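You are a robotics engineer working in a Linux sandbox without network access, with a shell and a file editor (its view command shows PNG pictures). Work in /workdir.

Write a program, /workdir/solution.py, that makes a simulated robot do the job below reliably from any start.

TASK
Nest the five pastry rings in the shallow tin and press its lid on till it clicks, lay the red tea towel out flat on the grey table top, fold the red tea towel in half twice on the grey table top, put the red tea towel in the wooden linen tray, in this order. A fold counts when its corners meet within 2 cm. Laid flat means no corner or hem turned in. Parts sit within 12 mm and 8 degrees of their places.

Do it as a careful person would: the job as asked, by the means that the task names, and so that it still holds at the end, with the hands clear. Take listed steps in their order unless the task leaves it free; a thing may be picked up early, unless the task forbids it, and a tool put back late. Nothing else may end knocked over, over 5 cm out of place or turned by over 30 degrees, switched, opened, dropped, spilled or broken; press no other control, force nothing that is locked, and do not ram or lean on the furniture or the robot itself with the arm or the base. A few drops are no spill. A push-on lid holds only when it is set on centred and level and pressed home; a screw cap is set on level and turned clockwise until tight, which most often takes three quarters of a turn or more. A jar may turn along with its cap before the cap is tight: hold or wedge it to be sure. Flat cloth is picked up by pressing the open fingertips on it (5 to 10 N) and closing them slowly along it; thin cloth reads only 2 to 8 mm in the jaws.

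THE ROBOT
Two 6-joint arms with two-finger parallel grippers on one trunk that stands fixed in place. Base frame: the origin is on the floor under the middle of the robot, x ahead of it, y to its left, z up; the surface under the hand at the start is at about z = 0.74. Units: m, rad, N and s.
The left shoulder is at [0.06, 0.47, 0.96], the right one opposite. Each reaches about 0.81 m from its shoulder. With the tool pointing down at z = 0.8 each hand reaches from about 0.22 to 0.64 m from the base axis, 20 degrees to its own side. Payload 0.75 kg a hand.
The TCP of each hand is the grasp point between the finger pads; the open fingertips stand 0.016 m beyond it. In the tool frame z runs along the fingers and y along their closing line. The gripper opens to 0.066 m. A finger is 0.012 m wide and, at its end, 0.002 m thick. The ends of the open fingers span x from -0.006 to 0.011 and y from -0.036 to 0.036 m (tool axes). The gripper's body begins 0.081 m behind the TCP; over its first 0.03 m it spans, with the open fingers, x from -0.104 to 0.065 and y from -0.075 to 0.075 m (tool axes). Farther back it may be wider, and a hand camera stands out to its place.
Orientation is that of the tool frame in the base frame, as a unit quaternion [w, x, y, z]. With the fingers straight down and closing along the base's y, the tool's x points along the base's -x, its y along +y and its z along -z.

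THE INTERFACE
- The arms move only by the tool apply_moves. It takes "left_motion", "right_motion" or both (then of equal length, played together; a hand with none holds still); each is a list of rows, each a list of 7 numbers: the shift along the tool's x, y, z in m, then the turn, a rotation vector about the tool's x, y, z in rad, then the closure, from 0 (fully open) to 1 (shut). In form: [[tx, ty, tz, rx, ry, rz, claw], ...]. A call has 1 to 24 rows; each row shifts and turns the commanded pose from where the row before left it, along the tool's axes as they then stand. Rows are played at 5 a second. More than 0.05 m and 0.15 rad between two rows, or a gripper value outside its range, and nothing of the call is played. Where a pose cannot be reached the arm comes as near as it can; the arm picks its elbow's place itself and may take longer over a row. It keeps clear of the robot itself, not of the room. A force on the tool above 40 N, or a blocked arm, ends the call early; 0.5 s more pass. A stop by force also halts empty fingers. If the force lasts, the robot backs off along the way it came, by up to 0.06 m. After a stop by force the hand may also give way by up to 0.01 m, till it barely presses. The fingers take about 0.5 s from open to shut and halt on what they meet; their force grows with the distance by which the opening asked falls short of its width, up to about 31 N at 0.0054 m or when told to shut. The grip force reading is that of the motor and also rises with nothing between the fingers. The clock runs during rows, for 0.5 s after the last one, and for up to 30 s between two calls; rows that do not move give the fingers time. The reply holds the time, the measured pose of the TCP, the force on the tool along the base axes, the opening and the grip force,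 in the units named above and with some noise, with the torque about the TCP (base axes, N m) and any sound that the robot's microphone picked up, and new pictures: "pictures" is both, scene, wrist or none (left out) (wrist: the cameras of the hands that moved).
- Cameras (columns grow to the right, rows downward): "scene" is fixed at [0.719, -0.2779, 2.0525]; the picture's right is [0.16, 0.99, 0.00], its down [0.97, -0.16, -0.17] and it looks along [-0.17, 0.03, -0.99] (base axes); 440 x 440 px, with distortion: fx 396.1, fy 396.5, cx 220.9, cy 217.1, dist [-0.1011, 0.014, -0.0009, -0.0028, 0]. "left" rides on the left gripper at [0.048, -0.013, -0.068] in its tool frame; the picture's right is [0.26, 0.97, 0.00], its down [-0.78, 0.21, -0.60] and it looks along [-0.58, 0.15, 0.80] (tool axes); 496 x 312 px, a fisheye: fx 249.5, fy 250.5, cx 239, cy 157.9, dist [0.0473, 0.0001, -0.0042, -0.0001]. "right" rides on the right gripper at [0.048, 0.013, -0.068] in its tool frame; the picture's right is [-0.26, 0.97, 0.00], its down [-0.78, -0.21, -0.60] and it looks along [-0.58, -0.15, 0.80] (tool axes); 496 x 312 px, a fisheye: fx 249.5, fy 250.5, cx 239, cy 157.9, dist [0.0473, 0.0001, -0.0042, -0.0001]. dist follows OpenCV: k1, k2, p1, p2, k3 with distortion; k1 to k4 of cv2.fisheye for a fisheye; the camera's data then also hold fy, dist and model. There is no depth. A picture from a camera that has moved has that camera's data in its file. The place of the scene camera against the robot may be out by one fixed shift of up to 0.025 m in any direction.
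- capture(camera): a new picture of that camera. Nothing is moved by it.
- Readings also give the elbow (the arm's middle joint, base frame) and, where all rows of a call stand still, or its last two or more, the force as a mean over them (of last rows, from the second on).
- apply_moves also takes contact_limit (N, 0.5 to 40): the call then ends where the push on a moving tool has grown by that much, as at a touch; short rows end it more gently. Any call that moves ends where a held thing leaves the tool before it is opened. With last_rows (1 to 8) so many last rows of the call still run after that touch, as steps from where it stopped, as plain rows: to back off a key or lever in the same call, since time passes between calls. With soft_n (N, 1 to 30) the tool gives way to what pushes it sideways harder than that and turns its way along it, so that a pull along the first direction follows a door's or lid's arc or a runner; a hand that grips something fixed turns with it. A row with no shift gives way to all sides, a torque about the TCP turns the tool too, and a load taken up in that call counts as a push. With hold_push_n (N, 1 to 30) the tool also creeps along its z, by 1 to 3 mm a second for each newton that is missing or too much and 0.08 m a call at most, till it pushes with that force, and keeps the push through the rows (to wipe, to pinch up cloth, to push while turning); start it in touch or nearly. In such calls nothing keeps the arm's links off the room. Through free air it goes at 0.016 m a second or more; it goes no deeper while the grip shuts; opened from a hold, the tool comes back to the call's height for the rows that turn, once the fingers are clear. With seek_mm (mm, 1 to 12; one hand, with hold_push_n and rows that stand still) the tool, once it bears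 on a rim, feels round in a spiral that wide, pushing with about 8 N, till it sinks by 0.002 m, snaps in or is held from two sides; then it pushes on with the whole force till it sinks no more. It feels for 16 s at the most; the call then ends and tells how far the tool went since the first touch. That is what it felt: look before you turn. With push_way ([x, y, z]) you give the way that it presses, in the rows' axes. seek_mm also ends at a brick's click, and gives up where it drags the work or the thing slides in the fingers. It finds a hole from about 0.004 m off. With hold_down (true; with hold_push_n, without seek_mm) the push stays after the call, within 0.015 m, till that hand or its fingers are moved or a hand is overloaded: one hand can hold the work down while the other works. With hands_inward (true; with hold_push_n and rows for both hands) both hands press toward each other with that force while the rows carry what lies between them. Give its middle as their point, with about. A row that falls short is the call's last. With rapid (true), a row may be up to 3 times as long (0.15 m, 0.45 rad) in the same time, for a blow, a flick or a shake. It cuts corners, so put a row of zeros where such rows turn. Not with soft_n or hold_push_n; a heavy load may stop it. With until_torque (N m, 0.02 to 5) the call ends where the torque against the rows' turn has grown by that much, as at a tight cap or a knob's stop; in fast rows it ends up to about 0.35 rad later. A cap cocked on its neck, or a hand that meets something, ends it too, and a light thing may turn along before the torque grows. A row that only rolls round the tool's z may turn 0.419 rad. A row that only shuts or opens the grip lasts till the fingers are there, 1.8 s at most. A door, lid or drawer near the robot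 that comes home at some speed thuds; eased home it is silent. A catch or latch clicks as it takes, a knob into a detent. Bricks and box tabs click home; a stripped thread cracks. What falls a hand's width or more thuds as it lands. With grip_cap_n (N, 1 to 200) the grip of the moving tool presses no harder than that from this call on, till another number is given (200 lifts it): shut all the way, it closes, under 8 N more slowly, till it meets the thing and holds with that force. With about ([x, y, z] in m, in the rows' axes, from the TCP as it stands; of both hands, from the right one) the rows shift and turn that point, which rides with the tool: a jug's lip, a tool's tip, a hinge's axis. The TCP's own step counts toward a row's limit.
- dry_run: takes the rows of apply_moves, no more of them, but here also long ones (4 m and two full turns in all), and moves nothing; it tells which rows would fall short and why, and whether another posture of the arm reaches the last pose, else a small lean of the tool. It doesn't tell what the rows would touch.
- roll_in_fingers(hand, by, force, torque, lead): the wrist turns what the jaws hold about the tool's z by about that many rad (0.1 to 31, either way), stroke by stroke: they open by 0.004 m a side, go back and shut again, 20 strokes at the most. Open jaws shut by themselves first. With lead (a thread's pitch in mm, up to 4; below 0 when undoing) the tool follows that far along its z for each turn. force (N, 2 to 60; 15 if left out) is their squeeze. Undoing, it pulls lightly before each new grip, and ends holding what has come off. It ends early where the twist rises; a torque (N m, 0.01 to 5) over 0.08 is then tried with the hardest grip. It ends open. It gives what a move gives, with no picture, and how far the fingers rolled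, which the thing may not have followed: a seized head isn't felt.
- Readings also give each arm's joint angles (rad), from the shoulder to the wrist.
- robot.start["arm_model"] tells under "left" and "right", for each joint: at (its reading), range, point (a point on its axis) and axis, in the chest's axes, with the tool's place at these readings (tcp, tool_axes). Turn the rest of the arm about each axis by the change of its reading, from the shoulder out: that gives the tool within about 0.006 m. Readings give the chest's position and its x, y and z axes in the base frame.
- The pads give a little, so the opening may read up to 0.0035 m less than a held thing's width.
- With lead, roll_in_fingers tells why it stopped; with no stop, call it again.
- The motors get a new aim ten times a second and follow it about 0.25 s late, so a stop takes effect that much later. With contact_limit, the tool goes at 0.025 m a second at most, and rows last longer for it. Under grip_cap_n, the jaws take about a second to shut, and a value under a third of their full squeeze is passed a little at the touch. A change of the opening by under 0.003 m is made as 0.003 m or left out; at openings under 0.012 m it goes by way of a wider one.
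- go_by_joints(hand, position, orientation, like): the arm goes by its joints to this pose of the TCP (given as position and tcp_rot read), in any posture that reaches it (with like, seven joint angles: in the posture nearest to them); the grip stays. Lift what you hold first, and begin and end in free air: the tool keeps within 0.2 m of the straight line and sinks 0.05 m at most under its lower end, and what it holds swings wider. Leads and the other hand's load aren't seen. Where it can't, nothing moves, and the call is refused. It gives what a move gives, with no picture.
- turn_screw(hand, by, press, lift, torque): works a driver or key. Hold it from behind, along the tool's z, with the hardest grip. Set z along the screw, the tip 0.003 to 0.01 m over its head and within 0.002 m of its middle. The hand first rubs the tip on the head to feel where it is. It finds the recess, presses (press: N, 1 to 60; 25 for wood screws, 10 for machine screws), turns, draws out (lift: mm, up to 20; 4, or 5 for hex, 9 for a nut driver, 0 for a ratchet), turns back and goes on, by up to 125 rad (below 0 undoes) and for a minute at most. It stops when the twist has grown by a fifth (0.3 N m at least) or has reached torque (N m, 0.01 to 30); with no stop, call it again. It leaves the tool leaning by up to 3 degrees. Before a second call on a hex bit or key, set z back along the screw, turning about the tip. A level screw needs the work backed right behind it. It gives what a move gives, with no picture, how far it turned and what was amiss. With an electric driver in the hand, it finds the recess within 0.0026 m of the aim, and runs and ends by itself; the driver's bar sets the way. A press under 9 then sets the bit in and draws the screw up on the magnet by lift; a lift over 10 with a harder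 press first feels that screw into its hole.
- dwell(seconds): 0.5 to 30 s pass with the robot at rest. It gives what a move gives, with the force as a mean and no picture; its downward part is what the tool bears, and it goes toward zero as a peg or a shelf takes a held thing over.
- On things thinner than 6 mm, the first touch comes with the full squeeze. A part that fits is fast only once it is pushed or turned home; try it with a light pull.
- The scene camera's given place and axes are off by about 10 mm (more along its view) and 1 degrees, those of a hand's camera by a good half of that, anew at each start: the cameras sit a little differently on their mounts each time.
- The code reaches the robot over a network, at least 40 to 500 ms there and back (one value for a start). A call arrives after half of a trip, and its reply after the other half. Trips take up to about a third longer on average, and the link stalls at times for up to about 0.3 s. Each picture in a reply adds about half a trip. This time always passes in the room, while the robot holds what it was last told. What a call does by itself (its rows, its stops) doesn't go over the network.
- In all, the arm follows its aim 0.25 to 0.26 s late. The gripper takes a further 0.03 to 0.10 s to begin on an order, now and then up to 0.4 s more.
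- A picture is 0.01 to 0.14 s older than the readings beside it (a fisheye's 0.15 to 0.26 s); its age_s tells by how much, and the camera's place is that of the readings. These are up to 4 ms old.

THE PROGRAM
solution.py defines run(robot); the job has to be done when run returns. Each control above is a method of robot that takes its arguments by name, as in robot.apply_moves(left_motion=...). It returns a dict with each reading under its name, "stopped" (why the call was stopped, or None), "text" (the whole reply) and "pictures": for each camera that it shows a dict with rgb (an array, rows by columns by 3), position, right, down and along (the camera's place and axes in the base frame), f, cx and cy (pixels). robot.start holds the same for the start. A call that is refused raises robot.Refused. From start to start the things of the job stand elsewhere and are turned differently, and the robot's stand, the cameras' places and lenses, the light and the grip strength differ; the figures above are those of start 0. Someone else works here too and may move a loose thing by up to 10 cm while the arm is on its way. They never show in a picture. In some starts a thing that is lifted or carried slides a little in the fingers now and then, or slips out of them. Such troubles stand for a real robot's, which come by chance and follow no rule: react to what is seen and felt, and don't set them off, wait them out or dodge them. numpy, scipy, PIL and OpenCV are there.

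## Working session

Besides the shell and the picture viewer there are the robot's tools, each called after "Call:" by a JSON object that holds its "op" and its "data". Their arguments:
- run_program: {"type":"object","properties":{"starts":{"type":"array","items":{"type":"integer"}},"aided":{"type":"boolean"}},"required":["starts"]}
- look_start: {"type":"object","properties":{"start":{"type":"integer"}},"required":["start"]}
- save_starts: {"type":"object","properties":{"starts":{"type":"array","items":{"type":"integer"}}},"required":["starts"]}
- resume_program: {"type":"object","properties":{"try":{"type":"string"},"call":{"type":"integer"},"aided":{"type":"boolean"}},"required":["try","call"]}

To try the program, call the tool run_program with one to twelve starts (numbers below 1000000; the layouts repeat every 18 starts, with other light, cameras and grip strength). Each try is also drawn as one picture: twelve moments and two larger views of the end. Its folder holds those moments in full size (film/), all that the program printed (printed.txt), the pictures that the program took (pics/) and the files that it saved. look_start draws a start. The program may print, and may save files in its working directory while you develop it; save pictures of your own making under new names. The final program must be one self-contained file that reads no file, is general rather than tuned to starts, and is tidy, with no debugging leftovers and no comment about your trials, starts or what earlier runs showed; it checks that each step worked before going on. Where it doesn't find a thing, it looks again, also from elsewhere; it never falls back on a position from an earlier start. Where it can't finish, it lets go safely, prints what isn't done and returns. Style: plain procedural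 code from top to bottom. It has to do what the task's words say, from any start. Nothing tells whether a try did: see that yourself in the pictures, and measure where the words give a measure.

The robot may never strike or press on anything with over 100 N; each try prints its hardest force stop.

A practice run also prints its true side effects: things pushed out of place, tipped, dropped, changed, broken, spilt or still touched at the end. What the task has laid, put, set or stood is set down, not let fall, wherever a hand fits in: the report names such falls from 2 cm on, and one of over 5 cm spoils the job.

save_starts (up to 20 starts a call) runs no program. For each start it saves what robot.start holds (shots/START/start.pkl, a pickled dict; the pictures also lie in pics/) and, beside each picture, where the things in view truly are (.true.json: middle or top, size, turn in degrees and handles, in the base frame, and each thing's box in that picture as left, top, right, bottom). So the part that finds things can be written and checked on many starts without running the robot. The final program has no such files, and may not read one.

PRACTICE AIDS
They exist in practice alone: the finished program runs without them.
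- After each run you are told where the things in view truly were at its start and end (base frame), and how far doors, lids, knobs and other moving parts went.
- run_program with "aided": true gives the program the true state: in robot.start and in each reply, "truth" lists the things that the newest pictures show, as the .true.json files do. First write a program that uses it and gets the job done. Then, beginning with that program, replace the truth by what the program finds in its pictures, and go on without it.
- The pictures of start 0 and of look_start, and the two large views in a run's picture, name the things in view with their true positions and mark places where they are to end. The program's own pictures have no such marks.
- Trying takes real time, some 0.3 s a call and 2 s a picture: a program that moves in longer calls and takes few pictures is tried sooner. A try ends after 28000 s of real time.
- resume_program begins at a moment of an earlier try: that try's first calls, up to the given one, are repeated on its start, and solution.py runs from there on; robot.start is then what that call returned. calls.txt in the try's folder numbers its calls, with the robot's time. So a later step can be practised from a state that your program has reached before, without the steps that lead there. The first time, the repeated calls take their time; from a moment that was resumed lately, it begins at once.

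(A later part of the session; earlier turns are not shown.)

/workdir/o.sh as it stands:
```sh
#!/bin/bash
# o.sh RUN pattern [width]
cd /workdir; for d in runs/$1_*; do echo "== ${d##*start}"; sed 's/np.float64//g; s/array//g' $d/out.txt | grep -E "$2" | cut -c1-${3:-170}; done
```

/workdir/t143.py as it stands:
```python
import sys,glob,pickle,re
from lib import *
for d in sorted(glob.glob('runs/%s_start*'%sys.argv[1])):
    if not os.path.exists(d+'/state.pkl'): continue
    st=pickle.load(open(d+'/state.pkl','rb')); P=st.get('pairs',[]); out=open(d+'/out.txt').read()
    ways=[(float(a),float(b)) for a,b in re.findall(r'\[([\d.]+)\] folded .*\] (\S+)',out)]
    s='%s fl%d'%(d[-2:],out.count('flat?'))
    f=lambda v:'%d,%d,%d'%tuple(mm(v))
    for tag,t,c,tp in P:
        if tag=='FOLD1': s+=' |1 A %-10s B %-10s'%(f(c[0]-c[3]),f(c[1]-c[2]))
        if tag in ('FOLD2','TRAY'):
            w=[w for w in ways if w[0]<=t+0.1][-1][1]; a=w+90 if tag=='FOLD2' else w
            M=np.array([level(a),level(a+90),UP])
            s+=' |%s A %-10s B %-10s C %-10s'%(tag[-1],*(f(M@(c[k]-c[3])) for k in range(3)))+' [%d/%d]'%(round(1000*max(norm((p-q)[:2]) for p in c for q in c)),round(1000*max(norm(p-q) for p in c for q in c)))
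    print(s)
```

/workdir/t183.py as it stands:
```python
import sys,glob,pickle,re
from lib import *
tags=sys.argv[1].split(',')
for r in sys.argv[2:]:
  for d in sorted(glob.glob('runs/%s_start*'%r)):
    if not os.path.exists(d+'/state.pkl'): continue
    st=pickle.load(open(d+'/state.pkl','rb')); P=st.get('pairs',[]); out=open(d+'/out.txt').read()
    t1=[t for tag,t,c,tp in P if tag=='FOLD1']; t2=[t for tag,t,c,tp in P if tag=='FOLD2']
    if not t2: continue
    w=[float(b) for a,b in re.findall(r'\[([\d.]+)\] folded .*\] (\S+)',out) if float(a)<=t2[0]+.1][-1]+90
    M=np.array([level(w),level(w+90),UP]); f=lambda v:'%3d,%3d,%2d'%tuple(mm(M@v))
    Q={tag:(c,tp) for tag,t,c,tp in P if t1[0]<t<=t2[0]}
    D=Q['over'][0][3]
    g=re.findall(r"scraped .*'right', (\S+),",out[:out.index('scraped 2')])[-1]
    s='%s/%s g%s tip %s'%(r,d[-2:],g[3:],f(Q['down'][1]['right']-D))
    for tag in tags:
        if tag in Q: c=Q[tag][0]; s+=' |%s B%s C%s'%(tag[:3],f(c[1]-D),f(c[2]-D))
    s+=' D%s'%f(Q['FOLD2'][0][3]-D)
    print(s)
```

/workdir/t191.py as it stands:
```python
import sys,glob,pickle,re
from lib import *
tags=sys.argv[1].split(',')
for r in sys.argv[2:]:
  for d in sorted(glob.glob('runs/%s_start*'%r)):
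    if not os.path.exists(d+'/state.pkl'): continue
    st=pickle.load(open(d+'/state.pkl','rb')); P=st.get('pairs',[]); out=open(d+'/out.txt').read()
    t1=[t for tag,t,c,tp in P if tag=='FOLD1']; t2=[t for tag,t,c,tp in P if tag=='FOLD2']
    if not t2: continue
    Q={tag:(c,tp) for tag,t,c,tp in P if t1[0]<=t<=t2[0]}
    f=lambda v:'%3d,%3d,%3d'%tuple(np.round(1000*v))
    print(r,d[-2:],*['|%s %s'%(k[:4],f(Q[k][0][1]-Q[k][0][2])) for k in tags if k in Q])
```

Call:
{"op": "run_program", "data": {"starts": [36,41,43,44,45,46,47,48,51,62,63,64], "aided": true}}

```text
start 36: the program ran to its end; ended at 480 s after 263 calls; force stops 0; side effects: none; picture: runs/134_start36/film.png
truly, at the start (base frame, m): shallow tin middle [0.339, 0.064, 0.759], turned 12.0 degrees; purple pastry ring middle [0.43, 0.159, 0.767], turned 83.0 degrees; blue pastry ring middle [0.223, 0.054, 0.767], turned -85.0 degrees; green pastry ring middle [0.226, 0.109, 0.767], turned 100.0 degrees; yellow pastry ring middle [0.298, 0.187, 0.767], turned 65.0 degrees; red pastry ring middle [0.439, 0.094, 0.767], turned 114.0 degrees; deep tin lid middle [0.594, 0.084, 0.772], turned 84.0 degrees; red tea towel middle [0.387, -0.171, 0.757], its own corners [[0.265, -0.097, 0.77], [0.3, -0.291, 0.741], [0.528, -0.259, 0.755], [0.511, -0.104, 0.741]], 25% lying open; grey table top top [0.548, -0.173, 0.74], turned -90.0 degrees; linen tray top [0.399, -0.49, 0.746], turned -100.0 degrees; pastry board middle [0.311, 0.111, 0.746], turned -85.0 degrees; wooden linen tray middle [0.399, -0.49, 0.757], turned -100.0 degrees; wooden coaster middle [0.548, 0.128, 0.744], turned -83.0 degrees
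truly, at the end (base frame, m): shallow tin middle [0.339, 0.064, 0.759], turned 12.0 degrees; purple pastry ring middle [0.43, 0.159, 0.767], turned 83.0 degrees; blue pastry ring middle [0.223, 0.054, 0.767], turned -85.0 degrees; green pastry ring middle [0.226, 0.109, 0.767], turned 100.0 degrees; yellow pastry ring middle [0.298, 0.187, 0.767], turned 65.0 degrees; red pastry ring middle [0.439, 0.094, 0.767], turned 114.0 degrees; deep tin lid middle [0.594, 0.084, 0.772], turned 84.0 degrees; red tea towel middle [0.4, -0.486, 0.751], its own corners [[0.524, -0.408, 0.75], [0.522, -0.404, 0.754], [0.509, -0.408, 0.755], [0.522, -0.408, 0.747]], 25% lying open; grey table top top [0.548, -0.173, 0.74], turned -90.0 degrees; linen tray top [0.4, -0.487, 0.746], turned -93.0 degrees; pastry board middle [0.311, 0.111, 0.746], turned -85.0 degrees; wooden linen tray middle [0.4, -0.487, 0.757], turned -93.0 degrees; blue washing tub middle [0.536, 0.331, 0.772], turned -89.0 degrees; wooden coaster middle [0.548, 0.128, 0.744], turned -83.0 degrees

start 41: the program ran to its end; ended at 472 s after 257 calls; force stops 0; side effects: none; picture: runs/134_start41/film.png
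truly, at the start (base frame, m): shallow tin middle [0.338, 0.166, 0.759], turned -108.0 degrees; purple pastry ring middle [0.456, 0.371, 0.752], turned 179.0 degrees; blue pastry ring middle [0.243, 0.141, 0.761], turned 46.0 degrees; green pastry ring middle [0.257, 0.271, 0.767], turned -37.0 degrees; yellow pastry ring middle [0.371, 0.332, 0.767], turned -79.0 degrees; red pastry ring middle [0.486, 0.227, 0.767], turned -75.0 degrees; deep tin lid middle [0.625, 0.229, 0.771], turned 159.0 degrees; red tea towel middle [0.437, -0.071, 0.757], its own corners [[0.315, 0.003, 0.77], [0.35, -0.191, 0.741], [0.578, -0.159, 0.755], [0.561, -0.004, 0.741]], 25% lying open; grey table top top [0.598, -0.073, 0.74], turned -90.0 degrees; linen tray top [0.438, -0.357, 0.746], turned -74.0 degrees; pastry board middle [0.376, 0.244, 0.746], turned -92.0 degrees; wooden coaster middle [0.585, 0.176, 0.744], turned -92.0 degrees; wooden linen tray middle [0.438, -0.357, 0.757], turned -74.0 degrees; blue washing tub middle [0.618, 0.442, 0.772], turned -90.0 degrees
truly, at the end (base frame, m): shallow tin middle [0.338, 0.166, 0.759], turned -108.0 degrees; purple pastry ring middle [0.456, 0.371, 0.752], turned 179.0 degrees; blue pastry ring middle [0.243, 0.141, 0.761], turned 46.0 degrees; green pastry ring middle [0.257, 0.271, 0.767], turned -37.0 degrees; yellow pastry ring middle [0.371, 0.332, 0.767], turned -79.0 degrees; red pastry ring middle [0.486, 0.227, 0.767], turned -75.0 degrees; deep tin lid middle [0.625, 0.229, 0.771], turned 159.0 degrees; red tea towel middle [0.443, -0.376, 0.754], its own corners [[0.561, -0.302, 0.75], [0.554, -0.293, 0.759], [0.572, -0.307, 0.751], [0.557, -0.289, 0.747]], 23% lying open; grey table top top [0.598, -0.073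, 0.74], turned -90.0 degrees; linen tray top [0.444, -0.361, 0.746], turned -84.0 degrees; pastry board middle [0.376, 0.244, 0.746], turned -92.0 degrees; wooden linen tray middle [0.444, -0.361, 0.757], turned -84.0 degrees; wooden coaster middle [0.585, 0.176, 0.744], turned -92.0 degrees; blue washing tub middle [0.618, 0.442, 0.772], turned -90.0 degrees

start 43: the program ran to its end; ended at 457 s after 238 calls; force stops 0; side effects: none; picture: runs/134_start43/film.png
truly, at the start (base frame, m): shallow tin middle [0.401, 0.094, 0.759], turned -3.0 degrees; purple pastry ring middle [0.465, 0.269, 0.767], turned 14.0 degrees; blue pastry ring middle [0.29, 0.167, 0.767], turned -96.0 degrees; green pastry ring middle [0.25, 0.262, 0.767], turned -18.0 degrees; yellow pastry ring middle [0.323, 0.269, 0.767], turned -131.0 degrees; red pastry ring middle [0.487, 0.156, 0.767], turned 73.0 degrees; deep tin lid middle [0.595, 0.187, 0.775], turned 37.0 degrees; red tea towel middle [0.437, -0.121, 0.757], its own corners [[0.315, -0.047, 0.77], [0.35, -0.241, 0.741], [0.578, -0.209, 0.755], [0.561, -0.054, 0.741]], 25% lying open; grey table top top [0.598, -0.123, 0.74], turned -90.0 degrees; linen tray top [0.422, -0.475, 0.746], turned -81.0 degrees; pastry board middle [0.378, 0.187, 0.746], turned -90.0 degrees; wooden linen tray middle [0.422, -0.475, 0.757], turned -81.0 degrees; wooden coaster middle [0.614, 0.172, 0.744], turned -68.0 degrees
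truly, at the end (base frame, m): shallow tin middle [0.401, 0.094, 0.759], turned -3.0 degrees; purple pastry ring middle [0.465, 0.269, 0.767], turned 14.0 degrees; blue pastry ring middle [0.29, 0.167, 0.767], turned -96.0 degrees; green pastry ring middle [0.25, 0.262, 0.767], turned -18.0 degrees; yellow pastry ring middle [0.323, 0.269, 0.767], turned -131.0 degrees; red pastry ring middle [0.487, 0.156, 0.767], turned 73.0 degrees; deep tin lid middle [0.595, 0.187, 0.775], turned 37.0 degrees; red tea towel middle [0.433, -0.473, 0.752], its own corners [[0.559, -0.402, 0.749], [0.559, -0.382, 0.747], [0.541, -0.4, 0.754], [0.55, -0.402, 0.747]], 26% lying open; grey table top top [0.598, -0.123, 0.74], turned -90.0 degrees; linen tray top [0.428, -0.472, 0.746], turned -87.0 degrees; pastry board middle [0.378, 0.187, 0.746], turned -90.0 degrees; wooden linen tray middle [0.428, -0.472, 0.757], turned -87.0 degrees; wooden coaster middle [0.614, 0.172, 0.744], turned -68.0 degrees; blue washing tub middle [0.632, 0.391, 0.772], turned -90.0 degrees

start 44: the program ran to its end; ended at 535 s after 255 calls; force stops 0; side effects: none; picture: runs/134_start44/film.png
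truly, at the start (base frame, m): shallow tin middle [0.366, 0.179, 0.759], turned -88.0 degrees; purple pastry ring middle [0.493, 0.307, 0.767], turned 92.0 degrees; blue pastry ring middle [0.278, 0.152, 0.767], turned 23.0 degrees; green pastry ring middle [0.437, 0.336, 0.762], turned 56.0 degrees; yellow pastry ring middle [0.27, 0.272, 0.767], turned -86.0 degrees; red pastry ring middle [0.499, 0.171, 0.767], turned -44.0 degrees; deep tin lid middle [0.632, 0.175, 0.773], turned -2.0 degrees; red tea towel middle [0.437, -0.071, 0.757], its own corners [[0.315, 0.003, 0.77], [0.35, -0.191, 0.741], [0.578, -0.159, 0.755], [0.561, -0.004, 0.741]], 25% lying open; grey table top top [0.598, -0.073, 0.74], turned -90.0 degrees; linen tray top [0.421, -0.427, 0.746], turned -108.0 degrees; pastry board middle [0.364, 0.224, 0.746], turned -88.0 degrees; wooden coaster middle [0.572, 0.179, 0.744], turned -100.0 degrees
truly, at the end (base frame, m): shallow tin middle [0.366, 0.179, 0.759], turned -88.0 degrees; purple pastry ring middle [0.493, 0.307, 0.767], turned 92.0 degrees; blue pastry ring middle [0.278, 0.152, 0.767], turned 23.0 degrees; green pastry ring middle [0.437, 0.336, 0.762], turned 56.0 degrees; yellow pastry ring middle [0.27, 0.272, 0.767], turned -86.0 degrees; red pastry ring middle [0.499, 0.171, 0.767], turned -44.0 degrees; deep tin lid middle [0.632, 0.175, 0.773], turned -2.0 degrees; red tea towel middle [0.415, -0.434, 0.752], its own corners [[0.55, -0.387, 0.749], [0.55, -0.388, 0.758], [0.555, -0.398, 0.754], [0.56, -0.39, 0.747]], 26% lying open; grey table top top [0.598, -0.073, 0.74], turned -90.0 degrees; linen tray top [0.419, -0.424, 0.746], turned -100.0 degrees; pastry board middle [0.364, 0.224, 0.746], turned -88.0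 degrees; wooden linen tray middle [0.419, -0.424, 0.757], turned -100.0 degrees; wooden coaster middle [0.572, 0.179, 0.744], turned -100.0 degrees

start 45: the program ran to its end; ended at 484 s after 254 calls; force stops 0; side effects: none; picture: runs/134_start45/film.png
truly, at the start (base frame, m): shallow tin middle [0.371, 0.085, 0.757], turned -116.0 degrees; purple pastry ring middle [0.408, 0.191, 0.767], turned 13.0 degrees; blue pastry ring middle [0.28, 0.094, 0.767], turned -166.0 degrees; green pastry ring middle [0.308, 0.259, 0.767], turned -14.0 degrees; yellow pastry ring middle [0.332, 0.179, 0.767], turned -163.0 degrees; red pastry ring middle [0.502, 0.132, 0.767], turned 20.0 degrees; deep tin lid middle [0.632, 0.151, 0.772], turned -173.0 degrees; red tea towel middle [0.437, -0.121, 0.757], its own corners [[0.315, -0.047, 0.77], [0.35, -0.241, 0.741], [0.578, -0.209, 0.755], [0.561, -0.054, 0.741]], 25% lying open; grey table top top [0.598, -0.123, 0.74], turned -90.0 degrees; linen tray top [0.411, -0.522, 0.746], turned -81.0 degrees; wooden linen tray middle [0.411, -0.522, 0.757], turned -81.0 degrees; pastry board middle [0.378, 0.187, 0.746], turned -90.0 degrees
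truly, at the end (base frame, m): shallow tin middle [0.371, 0.085, 0.757], turned -116.0 degrees; purple pastry ring middle [0.408, 0.191, 0.767], turned 13.0 degrees; blue pastry ring middle [0.28, 0.094, 0.767], turned -166.0 degrees; green pastry ring middle [0.308, 0.259, 0.767], turned -14.0 degrees; yellow pastry ring middle [0.332, 0.179, 0.767], turned -163.0 degrees; red pastry ring middle [0.502, 0.132, 0.767], turned 20.0 degrees; deep tin lid middle [0.632, 0.151, 0.772], turned -173.0 degrees; red tea towel middle [0.415, -0.521, 0.752], its own corners [[0.526, -0.44, 0.749], [0.527, -0.419, 0.747], [0.541, -0.442, 0.75], [0.532, -0.436, 0.747]], 26% lying open; grey table top top [0.598, -0.123, 0.74], turned -90.0 degrees; linen tray top [0.413, -0.518, 0.746], turned -83.0 degrees; pastry board middle [0.378, 0.187, 0.746], turned -90.0 degrees; wooden linen tray middle [0.413, -0.518, 0.757], turned -83.0 degrees; blue washing tub middle [0.586, 0.382, 0.772], turned -91.0 degrees; wooden coaster middle [0.62, 0.2, 0.744], turned -119.0 degrees

start 46: the program ran to its end; ended at 460 s after 260 calls; force stops 0; side effects: none; picture: runs/134_start46/film.png
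truly, at the start (base frame, m): shallow tin middle [0.297, 0.083, 0.757], turned -64.0 degrees; purple pastry ring middle [0.306, 0.219, 0.767], turned -155.0 degrees; blue pastry ring middle [0.301, 0.168, 0.767], turned -133.0 degrees; green pastry ring middle [0.281, 0.278, 0.767], turned -109.0 degrees; yellow pastry ring middle [0.389, 0.269, 0.767], turned 112.0 degrees; red pastry ring middle [0.476, 0.136, 0.767], turned -92.0 degrees; deep tin lid middle [0.636, 0.139, 0.773], turned -176.0 degrees; red tea towel middle [0.437, -0.121, 0.757], its own corners [[0.315, -0.048, 0.77], [0.35, -0.241, 0.741], [0.578, -0.209, 0.755], [0.561, -0.054, 0.741]], 25% lying open; grey table top top [0.598, -0.123, 0.74], turned -90.0 degrees; linen tray top [0.455, -0.428, 0.746], turned -114.0 degrees; pastry board middle [0.382, 0.183, 0.746], turned -92.0 degrees; wooden linen tray middle [0.455, -0.428, 0.757], turned -114.0 degrees
truly, at the end (base frame, m): shallow tin middle [0.297, 0.083, 0.757], turned -64.0 degrees; purple pastry ring middle [0.306, 0.219, 0.767], turned -155.0 degrees; blue pastry ring middle [0.301, 0.168, 0.767], turned -133.0 degrees; green pastry ring middle [0.281, 0.278, 0.767], turned -109.0 degrees; yellow pastry ring middle [0.389, 0.269, 0.767], turned 112.0 degrees; red pastry ring middle [0.476, 0.136, 0.767], turned -92.0 degrees; deep tin lid middle [0.636, 0.139, 0.773], turned -176.0 degrees; red tea towel middle [0.441, -0.427, 0.752], its own corners [[0.556, -0.342, 0.751], [0.551, -0.339, 0.758], [0.553, -0.354, 0.754], [0.559, -0.338, 0.747]], 25% lying open; grey table top top [0.598, -0.123, 0.74], turned -90.0 degrees; linen tray top [0.452, -0.425, 0.746], turned -98.0 degrees; pastry board middle [0.382, 0.183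, 0.746], turned -92.0 degrees; wooden linen tray middle [0.452, -0.425, 0.757], turned -98.0 degrees; wooden coaster middle [0.61, 0.193, 0.744], turned -71.0 degrees; blue washing tub middle [0.645, 0.383, 0.772], turned -92.0 degrees

start 47: the program ran to its end; ended at 463 s after 249 calls; force stops 0; side effects: none; picture: runs/134_start47/film.png
truly, at the start (base frame, m): shallow tin middle [0.332, 0.1, 0.759], turned 13.0 degrees; purple pastry ring middle [0.261, 0.174, 0.767], turned -63.0 degrees; blue pastry ring middle [0.249, 0.092, 0.767], turned -169.0 degrees; green pastry ring middle [0.375, 0.183, 0.767], turned -49.0 degrees; yellow pastry ring middle [0.377, 0.275, 0.762], turned -71.0 degrees; red pastry ring middle [0.484, 0.217, 0.767], turned 163.0 degrees; deep tin lid middle [0.629, 0.218, 0.771], turned -122.0 degrees; red tea towel middle [0.437, -0.121, 0.757], its own corners [[0.315, -0.047, 0.77], [0.35, -0.241, 0.741], [0.578, -0.209, 0.755], [0.561, -0.054, 0.741]], 25% lying open; grey table top top [0.598, -0.123, 0.74], turned -90.0 degrees; linen tray top [0.441, -0.479, 0.746], turned -88.0 degrees; pastry board middle [0.363, 0.165, 0.746], turned -92.0 degrees; wooden linen tray middle [0.441, -0.479, 0.757], turned -88.0 degrees; wooden coaster middle [0.583, 0.167, 0.744], turned -92.0 degrees
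truly, at the end (base frame, m): shallow tin middle [0.332, 0.1, 0.759], turned 13.0 degrees; purple pastry ring middle [0.261, 0.174, 0.767], turned -63.0 degrees; blue pastry ring middle [0.249, 0.092, 0.767], turned -169.0 degrees; green pastry ring middle [0.375, 0.183, 0.767], turned -49.0 degrees; yellow pastry ring middle [0.377, 0.275, 0.762], turned -71.0 degrees; red pastry ring middle [0.484, 0.217, 0.767], turned 163.0 degrees; deep tin lid middle [0.629, 0.218, 0.771], turned -122.0 degrees; red tea towel middle [0.435, -0.485, 0.754], its own corners [[0.552, -0.419, 0.753], [0.527, -0.406, 0.768], [0.553, -0.508, 0.754], [0.554, -0.417, 0.747]], 21% lying open; grey table top top [0.598, -0.123, 0.74], turned -90.0 degrees; linen tray top [0.443, -0.472, 0.746], turned -90.0 degrees; pastry board middle [0.363, 0.165, 0.746], turned -92.0 degrees; wooden linen tray middle [0.443, -0.472, 0.757], turned -90.0 degrees; wooden coaster middle [0.583, 0.167, 0.744], turned -92.0 degrees; blue washing tub middle [0.651, 0.38, 0.772], turned -91.0 degrees

start 48: the program ran to its end; ended at 500 s after 257 calls; force stops 0; side effects: none; picture: runs/134_start48/film.png
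truly, at the start (base frame, m): shallow tin middle [0.381, 0.109, 0.759], turned 143.0 degrees; purple pastry ring middle [0.295, 0.259, 0.767], turned -95.0 degrees; blue pastry ring middle [0.294, 0.105, 0.767], turned 61.0 degrees; green pastry ring middle [0.239, 0.279, 0.763], turned -2.0 degrees; yellow pastry ring middle [0.378, 0.242, 0.767], turned 103.0 degrees; red pastry ring middle [0.262, 0.198, 0.767], turned 162.0 degrees; deep tin lid middle [0.567, 0.167, 0.775], turned -17.0 degrees; red tea towel middle [0.437, -0.121, 0.757], its own corners [[0.315, -0.047, 0.77], [0.35, -0.241, 0.741], [0.578, -0.209, 0.755], [0.561, -0.054, 0.741]], 25% lying open; grey table top top [0.598, -0.123, 0.74], turned -90.0 degrees; linen tray top [0.424, -0.471, 0.746], turned -84.0 degrees; pastry board middle [0.357, 0.174, 0.746], turned -94.0 degrees; wooden linen tray middle [0.424, -0.471, 0.757], turned -84.0 degrees; wooden coaster middle [0.59, 0.167, 0.744], turned -114.0 degrees
truly, at the end (base frame, m): shallow tin middle [0.381, 0.109, 0.759], turned 143.0 degrees; purple pastry ring middle [0.295, 0.259, 0.767], turned -95.0 degrees; blue pastry ring middle [0.294, 0.105, 0.767], turned 61.0 degrees; green pastry ring middle [0.239, 0.279, 0.763], turned -2.0 degrees; yellow pastry ring middle [0.378, 0.242, 0.767], turned 103.0 degrees; red pastry ring middle [0.262, 0.198, 0.767], turned 162.0 degrees; deep tin lid middle [0.567, 0.167, 0.775], turned -17.0 degrees; red tea towel middle [0.425, -0.467, 0.751], its own corners [[0.531, -0.368, 0.752], [0.531, -0.368, 0.759], [0.523, -0.376, 0.757], [0.533, -0.368, 0.747]], 26% lying open; grey table top top [0.598, -0.123, 0.74], turned -90.0 degrees; linen tray top [0.429, -0.471, 0.746],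 turned -87.0 degrees; pastry board middle [0.357, 0.174, 0.746], turned -94.0 degrees; wooden linen tray middle [0.429, -0.471, 0.757], turned -87.0 degrees; wooden coaster middle [0.59, 0.167, 0.744], turned -114.0 degrees; blue washing tub middle [0.605, 0.388, 0.772], turned -92.0 degrees

start 51: the program ran to its end; ended at 448 s after 242 calls; force stops 0; side effects: none; picture: runs/134_start51/film.png
truly, at the start (base frame, m): shallow tin middle [0.456, 0.101, 0.759], turned 179.0 degrees; purple pastry ring middle [0.363, 0.207, 0.767], turned -46.0 degrees; blue pastry ring middle [0.27, 0.276, 0.767], turned -2.0 degrees; green pastry ring middle [0.26, 0.215, 0.767], turned 21.0 degrees; yellow pastry ring middle [0.406, 0.297, 0.763], turned -48.0 degrees; red pastry ring middle [0.496, 0.221, 0.767], turned -50.0 degrees; deep tin lid middle [0.637, 0.161, 0.772], turned -2.0 degrees; red tea towel middle [0.437, -0.121, 0.757], its own corners [[0.315, -0.047, 0.77], [0.35, -0.241, 0.741], [0.578, -0.209, 0.755], [0.561, -0.054, 0.741]], 25% lying open; grey table top top [0.598, -0.123, 0.74], turned -90.0 degrees; linen tray top [0.446, -0.436, 0.746], turned -113.0 degrees; wooden linen tray middle [0.446, -0.436, 0.757], turned -113.0 degrees
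truly, at the end (base frame, m): shallow tin middle [0.456, 0.101, 0.759], turned 179.0 degrees; purple pastry ring middle [0.363, 0.207, 0.767], turned -46.0 degrees; blue pastry ring middle [0.27, 0.276, 0.767], turned -2.0 degrees; green pastry ring middle [0.26, 0.215, 0.767], turned 21.0 degrees; yellow pastry ring middle [0.406, 0.297, 0.763], turned -48.0 degrees; red pastry ring middle [0.496, 0.221, 0.767], turned -50.0 degrees; deep tin lid middle [0.637, 0.161, 0.772], turned -2.0 degrees; red tea towel middle [0.429, -0.444, 0.751], its own corners [[0.545, -0.365, 0.749], [0.539, -0.377, 0.759], [0.567, -0.391, 0.748], [0.565, -0.357, 0.747]], 27% lying open; grey table top top [0.598, -0.123, 0.74], turned -90.0 degrees; pastry board middle [0.378, 0.187, 0.746], turned -90.0 degrees; wooden linen tray middle [0.446, -0.438, 0.757], turned -100.0 degrees; blue washing tub middle [0.633, 0.384, 0.772], turned -91.0 degrees

start 62: the program ran to its end; ended at 534 s after 249 calls; force stops 0; side effects: none; picture: runs/134_start62/film.png
truly, at the start (base frame, m): shallow tin middle [0.366, 0.179, 0.759], turned -88.0 degrees; purple pastry ring middle [0.493, 0.307, 0.767], turned 92.0 degrees; blue pastry ring middle [0.278, 0.152, 0.767], turned 23.0 degrees; green pastry ring middle [0.437, 0.336, 0.762], turned 56.0 degrees; yellow pastry ring middle [0.27, 0.272, 0.767], turned -86.0 degrees; red pastry ring middle [0.499, 0.171, 0.767], turned -44.0 degrees; deep tin lid middle [0.632, 0.175, 0.773], turned -2.0 degrees; red tea towel middle [0.437, -0.071, 0.757], its own corners [[0.315, 0.003, 0.77], [0.35, -0.191, 0.741], [0.578, -0.159, 0.755], [0.561, -0.004, 0.741]], 25% lying open; grey table top top [0.598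, -0.073, 0.74], turned -90.0 degrees; linen tray top [0.421, -0.427, 0.746], turned -108.0 degrees; pastry board middle [0.364, 0.224, 0.746], turned -88.0 degrees; wooden coaster middle [0.572, 0.179, 0.744], turned -100.0 degrees; wooden linen tray middle [0.421, -0.427, 0.757], turned -108.0 degrees; blue washing tub middle [0.64, 0.438, 0.772], turned -89.0 degrees
truly, at the end (base frame, m): shallow tin middle [0.366, 0.179, 0.759], turned -88.0 degrees; purple pastry ring middle [0.493, 0.307, 0.767], turned 92.0 degrees; blue pastry ring middle [0.278, 0.152, 0.767], turned 23.0 degrees; green pastry ring middle [0.437, 0.336, 0.762], turned 56.0 degrees; yellow pastry ring middle [0.27, 0.272, 0.767], turned -86.0 degrees; red pastry ring middle [0.499, 0.171, 0.767], turned -44.0 degrees; deep tin lid middle [0.632, 0.175, 0.773], turned -2.0 degrees; red tea towel middle [0.409, -0.419, 0.751], its own corners [[0.537, -0.351, 0.751], [0.525, -0.34, 0.75], [0.535, -0.357, 0.752], [0.54, -0.344, 0.747]], 26% lying open; grey table top top [0.598, -0.073, 0.74], turned -90.0 degrees; linen tray top [0.421, -0.423, 0.746], turned -100.0 degrees; pastry board middle [0.364, 0.224, 0.746], turned -88.0 degrees; wooden linen tray middle [0.421, -0.423, 0.757], turned -100.0 degrees; wooden coaster middle [0.572, 0.179, 0.744], turned -100.0 degrees

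start 63: the program ran to its end; ended at 464 s after 263 calls; force stops 0; side effects: none; picture: runs/134_start63/film.png
truly, at the start (base frame, m): shallow tin middle [0.371, 0.085, 0.757], turned -116.0 degrees; purple pastry ring middle [0.408, 0.191, 0.767], turned 13.0 degrees; blue pastry ring middle [0.28, 0.094, 0.767], turned -166.0 degrees; green pastry ring middle [0.308, 0.259, 0.767], turned -14.0 degrees; yellow pastry ring middle [0.332, 0.179, 0.767], turned -163.0 degrees; red pastry ring middle [0.502, 0.132, 0.767], turned 20.0 degrees; deep tin lid middle [0.632, 0.151, 0.772], turned -173.0 degrees; red tea towel middle [0.437, -0.121, 0.757], its own corners [[0.315, -0.047, 0.77], [0.35, -0.241, 0.741], [0.578, -0.209, 0.755], [0.561, -0.054, 0.741]], 25% lying open; grey table top top [0.598, -0.123, 0.74], turned -90.0 degrees; linen tray top [0.411, -0.522, 0.746], turned -81.0 degrees; pastry board middle [0.378, 0.187, 0.746], turned -90.0 degrees
truly, at the end (base frame, m): shallow tin middle [0.371, 0.085, 0.757], turned -116.0 degrees; purple pastry ring middle [0.408, 0.191, 0.767], turned 13.0 degrees; blue pastry ring middle [0.28, 0.094, 0.767], turned -166.0 degrees; yellow pastry ring middle [0.332, 0.179, 0.767], turned -163.0 degrees; red pastry ring middle [0.502, 0.132, 0.767], turned 20.0 degrees; deep tin lid middle [0.632, 0.151, 0.772], turned -173.0 degrees; red tea towel middle [0.409, -0.511, 0.752], its own corners [[0.52, -0.421, 0.749], [0.52, -0.417, 0.756], [0.506, -0.422, 0.76], [0.524, -0.419, 0.747]], 24% lying open; grey table top top [0.598, -0.123, 0.74], turned -90.0 degrees; linen tray top [0.412, -0.517, 0.746], turned -83.0 degrees; pastry board middle [0.378, 0.187, 0.746],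 turned -90.0 degrees; wooden linen tray middle [0.412, -0.517, 0.757], turned -83.0 degrees; blue washing tub middle [0.586, 0.382, 0.772], turned -91.0 degrees; wooden coaster middle [0.62, 0.2, 0.744], turned -119.0 degrees

start 64: the program ran to its end; ended at 452 s after 252 calls; force stops 0; side effects: none; picture: runs/134_start64/film.png
truly, at the start (base frame, m): shallow tin middle [0.297, 0.083, 0.757], turned -64.0 degrees; purple pastry ring middle [0.306, 0.219, 0.767], turned -155.0 degrees; blue pastry ring middle [0.301, 0.168, 0.767], turned -133.0 degrees; green pastry ring middle [0.281, 0.278, 0.767], turned -109.0 degrees; yellow pastry ring middle [0.389, 0.269, 0.767], turned 112.0 degrees; red pastry ring middle [0.476, 0.136, 0.767], turned -92.0 degrees; deep tin lid middle [0.636, 0.139, 0.773], turned -176.0 degrees; red tea towel middle [0.437, -0.121, 0.757], its own corners [[0.315, -0.048, 0.77], [0.35, -0.241, 0.741], [0.578, -0.209, 0.755], [0.561, -0.054, 0.741]], 25% lying open; grey table top top [0.598, -0.123, 0.74], turned -90.0 degrees; linen tray top [0.455, -0.428, 0.746], turned -114.0 degrees; pastry board middle [0.382, 0.183, 0.746], turned -92.0 degrees; wooden coaster middle [0.61, 0.193, 0.744], turned -71.0 degrees
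truly, at the end (base frame, m): shallow tin middle [0.297, 0.083, 0.757], turned -64.0 degrees; purple pastry ring middle [0.306, 0.219, 0.767], turned -155.0 degrees; blue pastry ring middle [0.301, 0.168, 0.767], turned -133.0 degrees; green pastry ring middle [0.281, 0.278, 0.767], turned -109.0 degrees; yellow pastry ring middle [0.389, 0.269, 0.767], turned 112.0 degrees; red pastry ring middle [0.476, 0.136, 0.767], turned -92.0 degrees; deep tin lid middle [0.636, 0.139, 0.773], turned -176.0 degrees; red tea towel middle [0.435, -0.424, 0.751], its own corners [[0.554, -0.352, 0.752], [0.548, -0.346, 0.759], [0.557, -0.357, 0.755], [0.565, -0.35, 0.747]], 26% lying open; grey table top top [0.598, -0.123, 0.74], turned -90.0 degrees; linen tray top [0.448, -0.422, 0.746], turned -97.0 degrees; pastry board middle [0.382, 0.183, 0.746], turned -92.0 degrees; wooden linen tray middle [0.448, -0.422, 0.757], turned -97.0 degrees; wooden coaster middle [0.61, 0.193, 0.744], turned -71.0 degrees; blue washing tub middle [0.645, 0.383, 0.772], turned -92.0 degrees
```

```bash
cd /workdir && python3 t143.py 134; python3 t183.py 'over,opened,FOLD2' 134; python3 t191.py 'FOLD1,scraped 2,FOLD2' 134; python3 t188.py 134; ./o.sh 134 'Error|fell short|in tray by' 150 | tr '\n' ' '
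```

```text
36 fl1 |1 A -7,-2,14   B -6,19,15   |2 A 3,0,3      B 8,2,5      C 7,0,6      [9/10] |Y A 0,-2,3     B 4,0,7      C 0,13,8     [15/16]
41 fl1 |1 A -9,-6,15   B -12,13,7   |2 A -3,3,7     B 9,17,12    C 2,5,11     [19/23] |Y A -14,0,3    B -3,4,12    C -21,-10,4  [23/24]
43 fl1 |1 A -15,-7,20  B -3,11,17   |2 A 3,-2,8     B 28,6,0     C 14,19,10   [28/28] |Y A -2,-9,2    B 18,-13,0   C 4,8,7      [25/26]
44 fl1 |1 A -16,-6,14  B -11,8,4    |2 A 1,9,2      B 3,12,8     C -2,3,8     [12/14] |Y A 3,10,2     B 2,10,11    C -8,5,7     [12/15]
45 fl1 |1 A -10,-2,14  B -19,22,11  |2 A 3,5,5      B 31,8,0     C 14,-4,12   [32/32] |Y A -3,7,2     B 18,2,0     C -7,-8,3    [27/27]
46 fl1 |1 A -7,-7,17   B -18,15,12  |2 A 4,3,4      B 10,11,7    C 8,6,7      [15/17] |Y A -4,2,4     B -2,8,11    C -17,3,7    [17/18]
47 fl1 |1 A -11,-7,18  B -21,14,7   |2 A 3,2,8      B 17,32,16   C 9,16,14    [36/39] |Y A -2,2,6     B 14,26,21   C -90,11,7   [105/106]
48 fl1 |1 A -9,0,14    B -5,19,4    |2 A 6,3,5      B 5,0,8      C 4,7,8      [9/12] |Y A 0,2,5      B 0,2,12     C -6,11,10   [13/16]
51 fl1 |1 A -20,1,1    B -34,10,0   |2 A 3,20,1     B 0,21,8     C -8,-4,3    [26/27] |Y A -11,19,2   B -23,23,12  C -33,-7,1   [34/35]
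62 fl1 |1 A -6,2,12    B -18,19,13  |2 A 0,4,7      B 9,18,4     C 11,7,6     [20/21] |Y A -7,2,4     B 3,15,3     C -13,4,5    [20/20]
63 fl1 |1 A -12,-5,17  B -7,17,4    |2 A 4,7,2      B 10,2,7     C 9,4,8      [10/13] |Y A -1,4,2     B 3,4,9      C 0,18,13    [18/22]
64 fl1 |1 A -18,-6,17  B -14,14,5   |2 A 3,10,3     B 10,11,4    C 14,12,5    [18/19] |Y A -3,11,5    B 2,17,12    C -8,7,8     [17/21]
134/36 g024 tip -18, 29, 5 |ove B-35, 26,46 C-30, 31,41 |ope B -6,  4,19 C-20, 17,35 |FOL B  1, -3, 5 C -1, -5, 6 D -8, -5, 0
134/41 g025 tip -21, 24, 3 |ove B-33, 31,42 C-35, 29,39 |ope B -4, 23,21 C-24, 31,27 |FOL B  6,  8,12 C -1, -4,11 D -3, -9, 0
134/43 g024 tip  -2, 37,10 |ove B-12, 37,38 C-17, 29,29 |ope B 17, 12,16 C  1, 17,13 |FOL B 22,  4, 0 C  9, 16,10 D -5, -3, 0
134/44 g025 tip -24, 30, 7 |ove B-42, 32,48 C-36, 38,44 |ope B -8, 11,16 C-21, 14,35 |FOL B -5,  4, 8 C -9, -5, 8 D -7, -8, 0
134/45 g024 tip -24, 31, 5 |ove B-30, 30,38 C-34, 30,42 |ope B -1, 11,10 C-34, 22,40 |FOL B 28,  5, 0 C 11, -8,12 D -3, -4, 0
134/46 g026 tip -20, 27, 6 |ove B-21, 37,36 C-19, 34,17 |ope B  0,  9,14 C -4,  5,17 |FOL B  3,  5, 7 C  1, -1, 7 D -7, -7, 0
134/47 g025 tip -17, 26, 8 |ove B-26, 26,39 C-29, 24,41 |ope B  4, 26,30 C-11, 21,27 |FOL B 17, 34,16 C 10, 18,14 D  0,  2, 0
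134/48 g027 tip -17, 33, 5 |ove B-34, 23,48 C-24, 33,41 |ope B -3, -3,17 C -2, 15,20 |FOL B -1, -6, 8 C -2,  1, 8 D -6, -6, 0
134/51 g026 tip -36, 18, 4 |ove B-26, 37,22 C-39, 24,38 |ope B-25, 30, 9 C-21,  8,17 |FOL B -9, 17, 8 C-16, -8, 3 D -9, -4, 0
134/62 g026 tip -11, 33, 7 |ove B-25, 29,37 C-21, 38,40 |ope B  0, 16, 8 C  1, 12,13 |FOL B  2, 14, 4 C  3,  3, 6 D -8, -4, 0
134/63 g024 tip -23, 31, 2 |ove B-34, 27,45 C-30, 31,38 |ope B -8, -1,17 C-13,  5,29 |FOL B  3, -8, 7 C  1, -6, 8 D -7,-10, 0
134/64 g026 tip -12, 35, 9 |ove B-24, 28,37 C-22, 32,38 |ope B  2, 17,21 C  8, 22,22 |FOL B  9,  7, 4 C 13,  8, 5 D -1, -4, 0
134 36 |FOLD  -6, 19, 15 |scra   3, -4,  6 |FOLD   1,  2, -1
134 41 |FOLD -12, 13,  7 |scra  -4,  4,  2 |FOLD   6, 13,  1
134 43 |FOLD  -3, 11, 17 |scra -10, 13,  7 |FOLD  15,-11,-10
134 44 |FOLD -11,  8,  4 |scra   3, -3,  5 |FOLD   3,  9,  0
134 45 |FOLD -19, 22, 11 |scra  -3,  5, -5 |FOLD  15, 15,-12
134 46 |FOLD -18, 15, 12 |scra  -8,  4, 18 |FOLD   1,  6,  0
134 47 |FOLD -21, 14,  7 |scra  -2,  4, -2 |FOLD   5, 17,  2
134 48 |FOLD  -5, 19,  4 |scra   7, -5,  5 |FOLD   2, -7,  0
134 51 |FOLD -34, 10,  0 |scra -12, 12,-19 |FOLD   4, 26,  5
134 62 |FOLD -18, 19, 13 |scra   2, -1, -1 |FOLD  -3, 11, -2
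134 63 |FOLD  -7, 17,  4 |scra   2, -1,  6 |FOLD   2, -2, -1
134 64 |FOLD -14, 14,  5 |scra   1,  1,  0 |FOLD  -4, -2, -1
134 36 towel 414 -154 way 89 tray [ 403. -486.] yaw -3 turn -2 dx -10 gap 0.011 shift ahead [-4. -5. -8.] lat [-2. -2. 13.]
134 41 towel 411 -48 way 105 tray [ 445. -366.] yaw 6 turn -9 dx 24 gap 0.0032 shift ahead [-11. -14. -19.] lat [ -6. -14. -13.]
134 43 towel 420 -99 way 102 tray [ 439. -468.] yaw 4 turn -7 dx 7 gap 0.0072 shift ahead [-3. -9. -9.] lat [ -7. -16.  -7.]
134 44 towel 410 -46 way 88 tray [ 424. -426.] yaw -10 turn -9 dx 14 gap 0.0035 shift ahead [-1. -2. -4.] lat [ 1. -2.  3.]
134 45 towel 412 -105 way 99 tray [ 415. -513.] yaw 8 turn -2 dx -3 gap 0.0129 shift ahead [ -9. -15. -21.] lat [2. 1. 0.]
134 46 towel 411 -106 way 81 tray [ 454. -426.] yaw -8 turn 2 dx 50 gap 0.0105 shift ahead [-10. -15. -25.] lat [-1. -2.  0.]
134 47 towel 412 -97 way 96 tray [ 448. -474.] yaw 0 turn -6 dx 30 gap 0.0105 shift ahead [  -5.   -6. -100.] lat [  0.  -5. -16.]
134 48 towel 409 -88 way 102 tray [ 430. -468.] yaw 3 turn -9 dx 8 gap 0.0125 shift ahead [ -7.  -4. -12.] lat [-2. -0.  2.]
134 51 towel 414 -88 way 82 tray [ 442. -444.] yaw -10 turn -3 dx 37 gap 0.0122 shift ahead [-15. -24. -23.] lat [-2. -0. -1.]
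134 62 towel 411 -49 way 86 tray [ 427. -423.] yaw -10 turn -6 dx 15 gap 0.0128 shift ahead [ -8.  -7. -21.] lat [-1. -3. -6.]
134 63 towel 413 -111 way 100 tray [ 412. -513.] yaw 6 turn -4 dx -10 gap 0.0111 shift ahead [-6. -8. -8.] lat [-1.  3. 16.]
134 64 towel 414 -108 way 83 tray [ 448. -423.] yaw -8 turn -1 dx 41 gap 0.0088 shift ahead [ -9. -10. -18.] lat [2. 8. 6.]
== 36 [189.4] a move fell short: stopped in row 6 (left hand): the held thing left the tool; the commanded pose is now the measured one [479.8] in tray by [35, 39, 43] == 41 [471.6] in tray by [24, 30, 37] == 43 [222.3] a move fell short: ['row 4 (row 4: joint 2 at its end (1 is at the shoulder); short by 0.01 m and 0.0 rad)'] [435.3] a move fell short: stopped in row 6 (right hand): the held thing left the tool; the commanded pose is now the measured one [456.6] in tray by [21, 32, 36] == 44 [534.9] in tray by [20, 28, 35] == 45 [483.7] in tray by [22, 31, 37] == 46 [440.2] a move fell short: stopped in row 6 (right hand): the held thing left the tool; the commanded pose is now the measured one [460.3] in tray by [16, 27, 33] == 47 [442.3] a move fell short: stopped in row 6 (right hand): the held thing left the tool; the commanded pose is now the measured one [462.8] in tray by [28, 36, 40] == 48 [320.6] a move fell short: stopped in row 6 (left hand): the held thing left the tool; the commanded pose is now the measured one [500.2] in tray by [30, 35, 39] == 51 [163.7] a move fell short: ["row 1 (row 1: the arm would meet the robot's body; short by 0.0 m and 0.052 rad)"] [448.0] in tray by [16, 26, 31] == 62 [533.4] in tray by [23, 32, 36] == 63 [464.3] in tray by [32, 39, 42] == 64 [452.3] in tray by [26, 33, 35] 
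```

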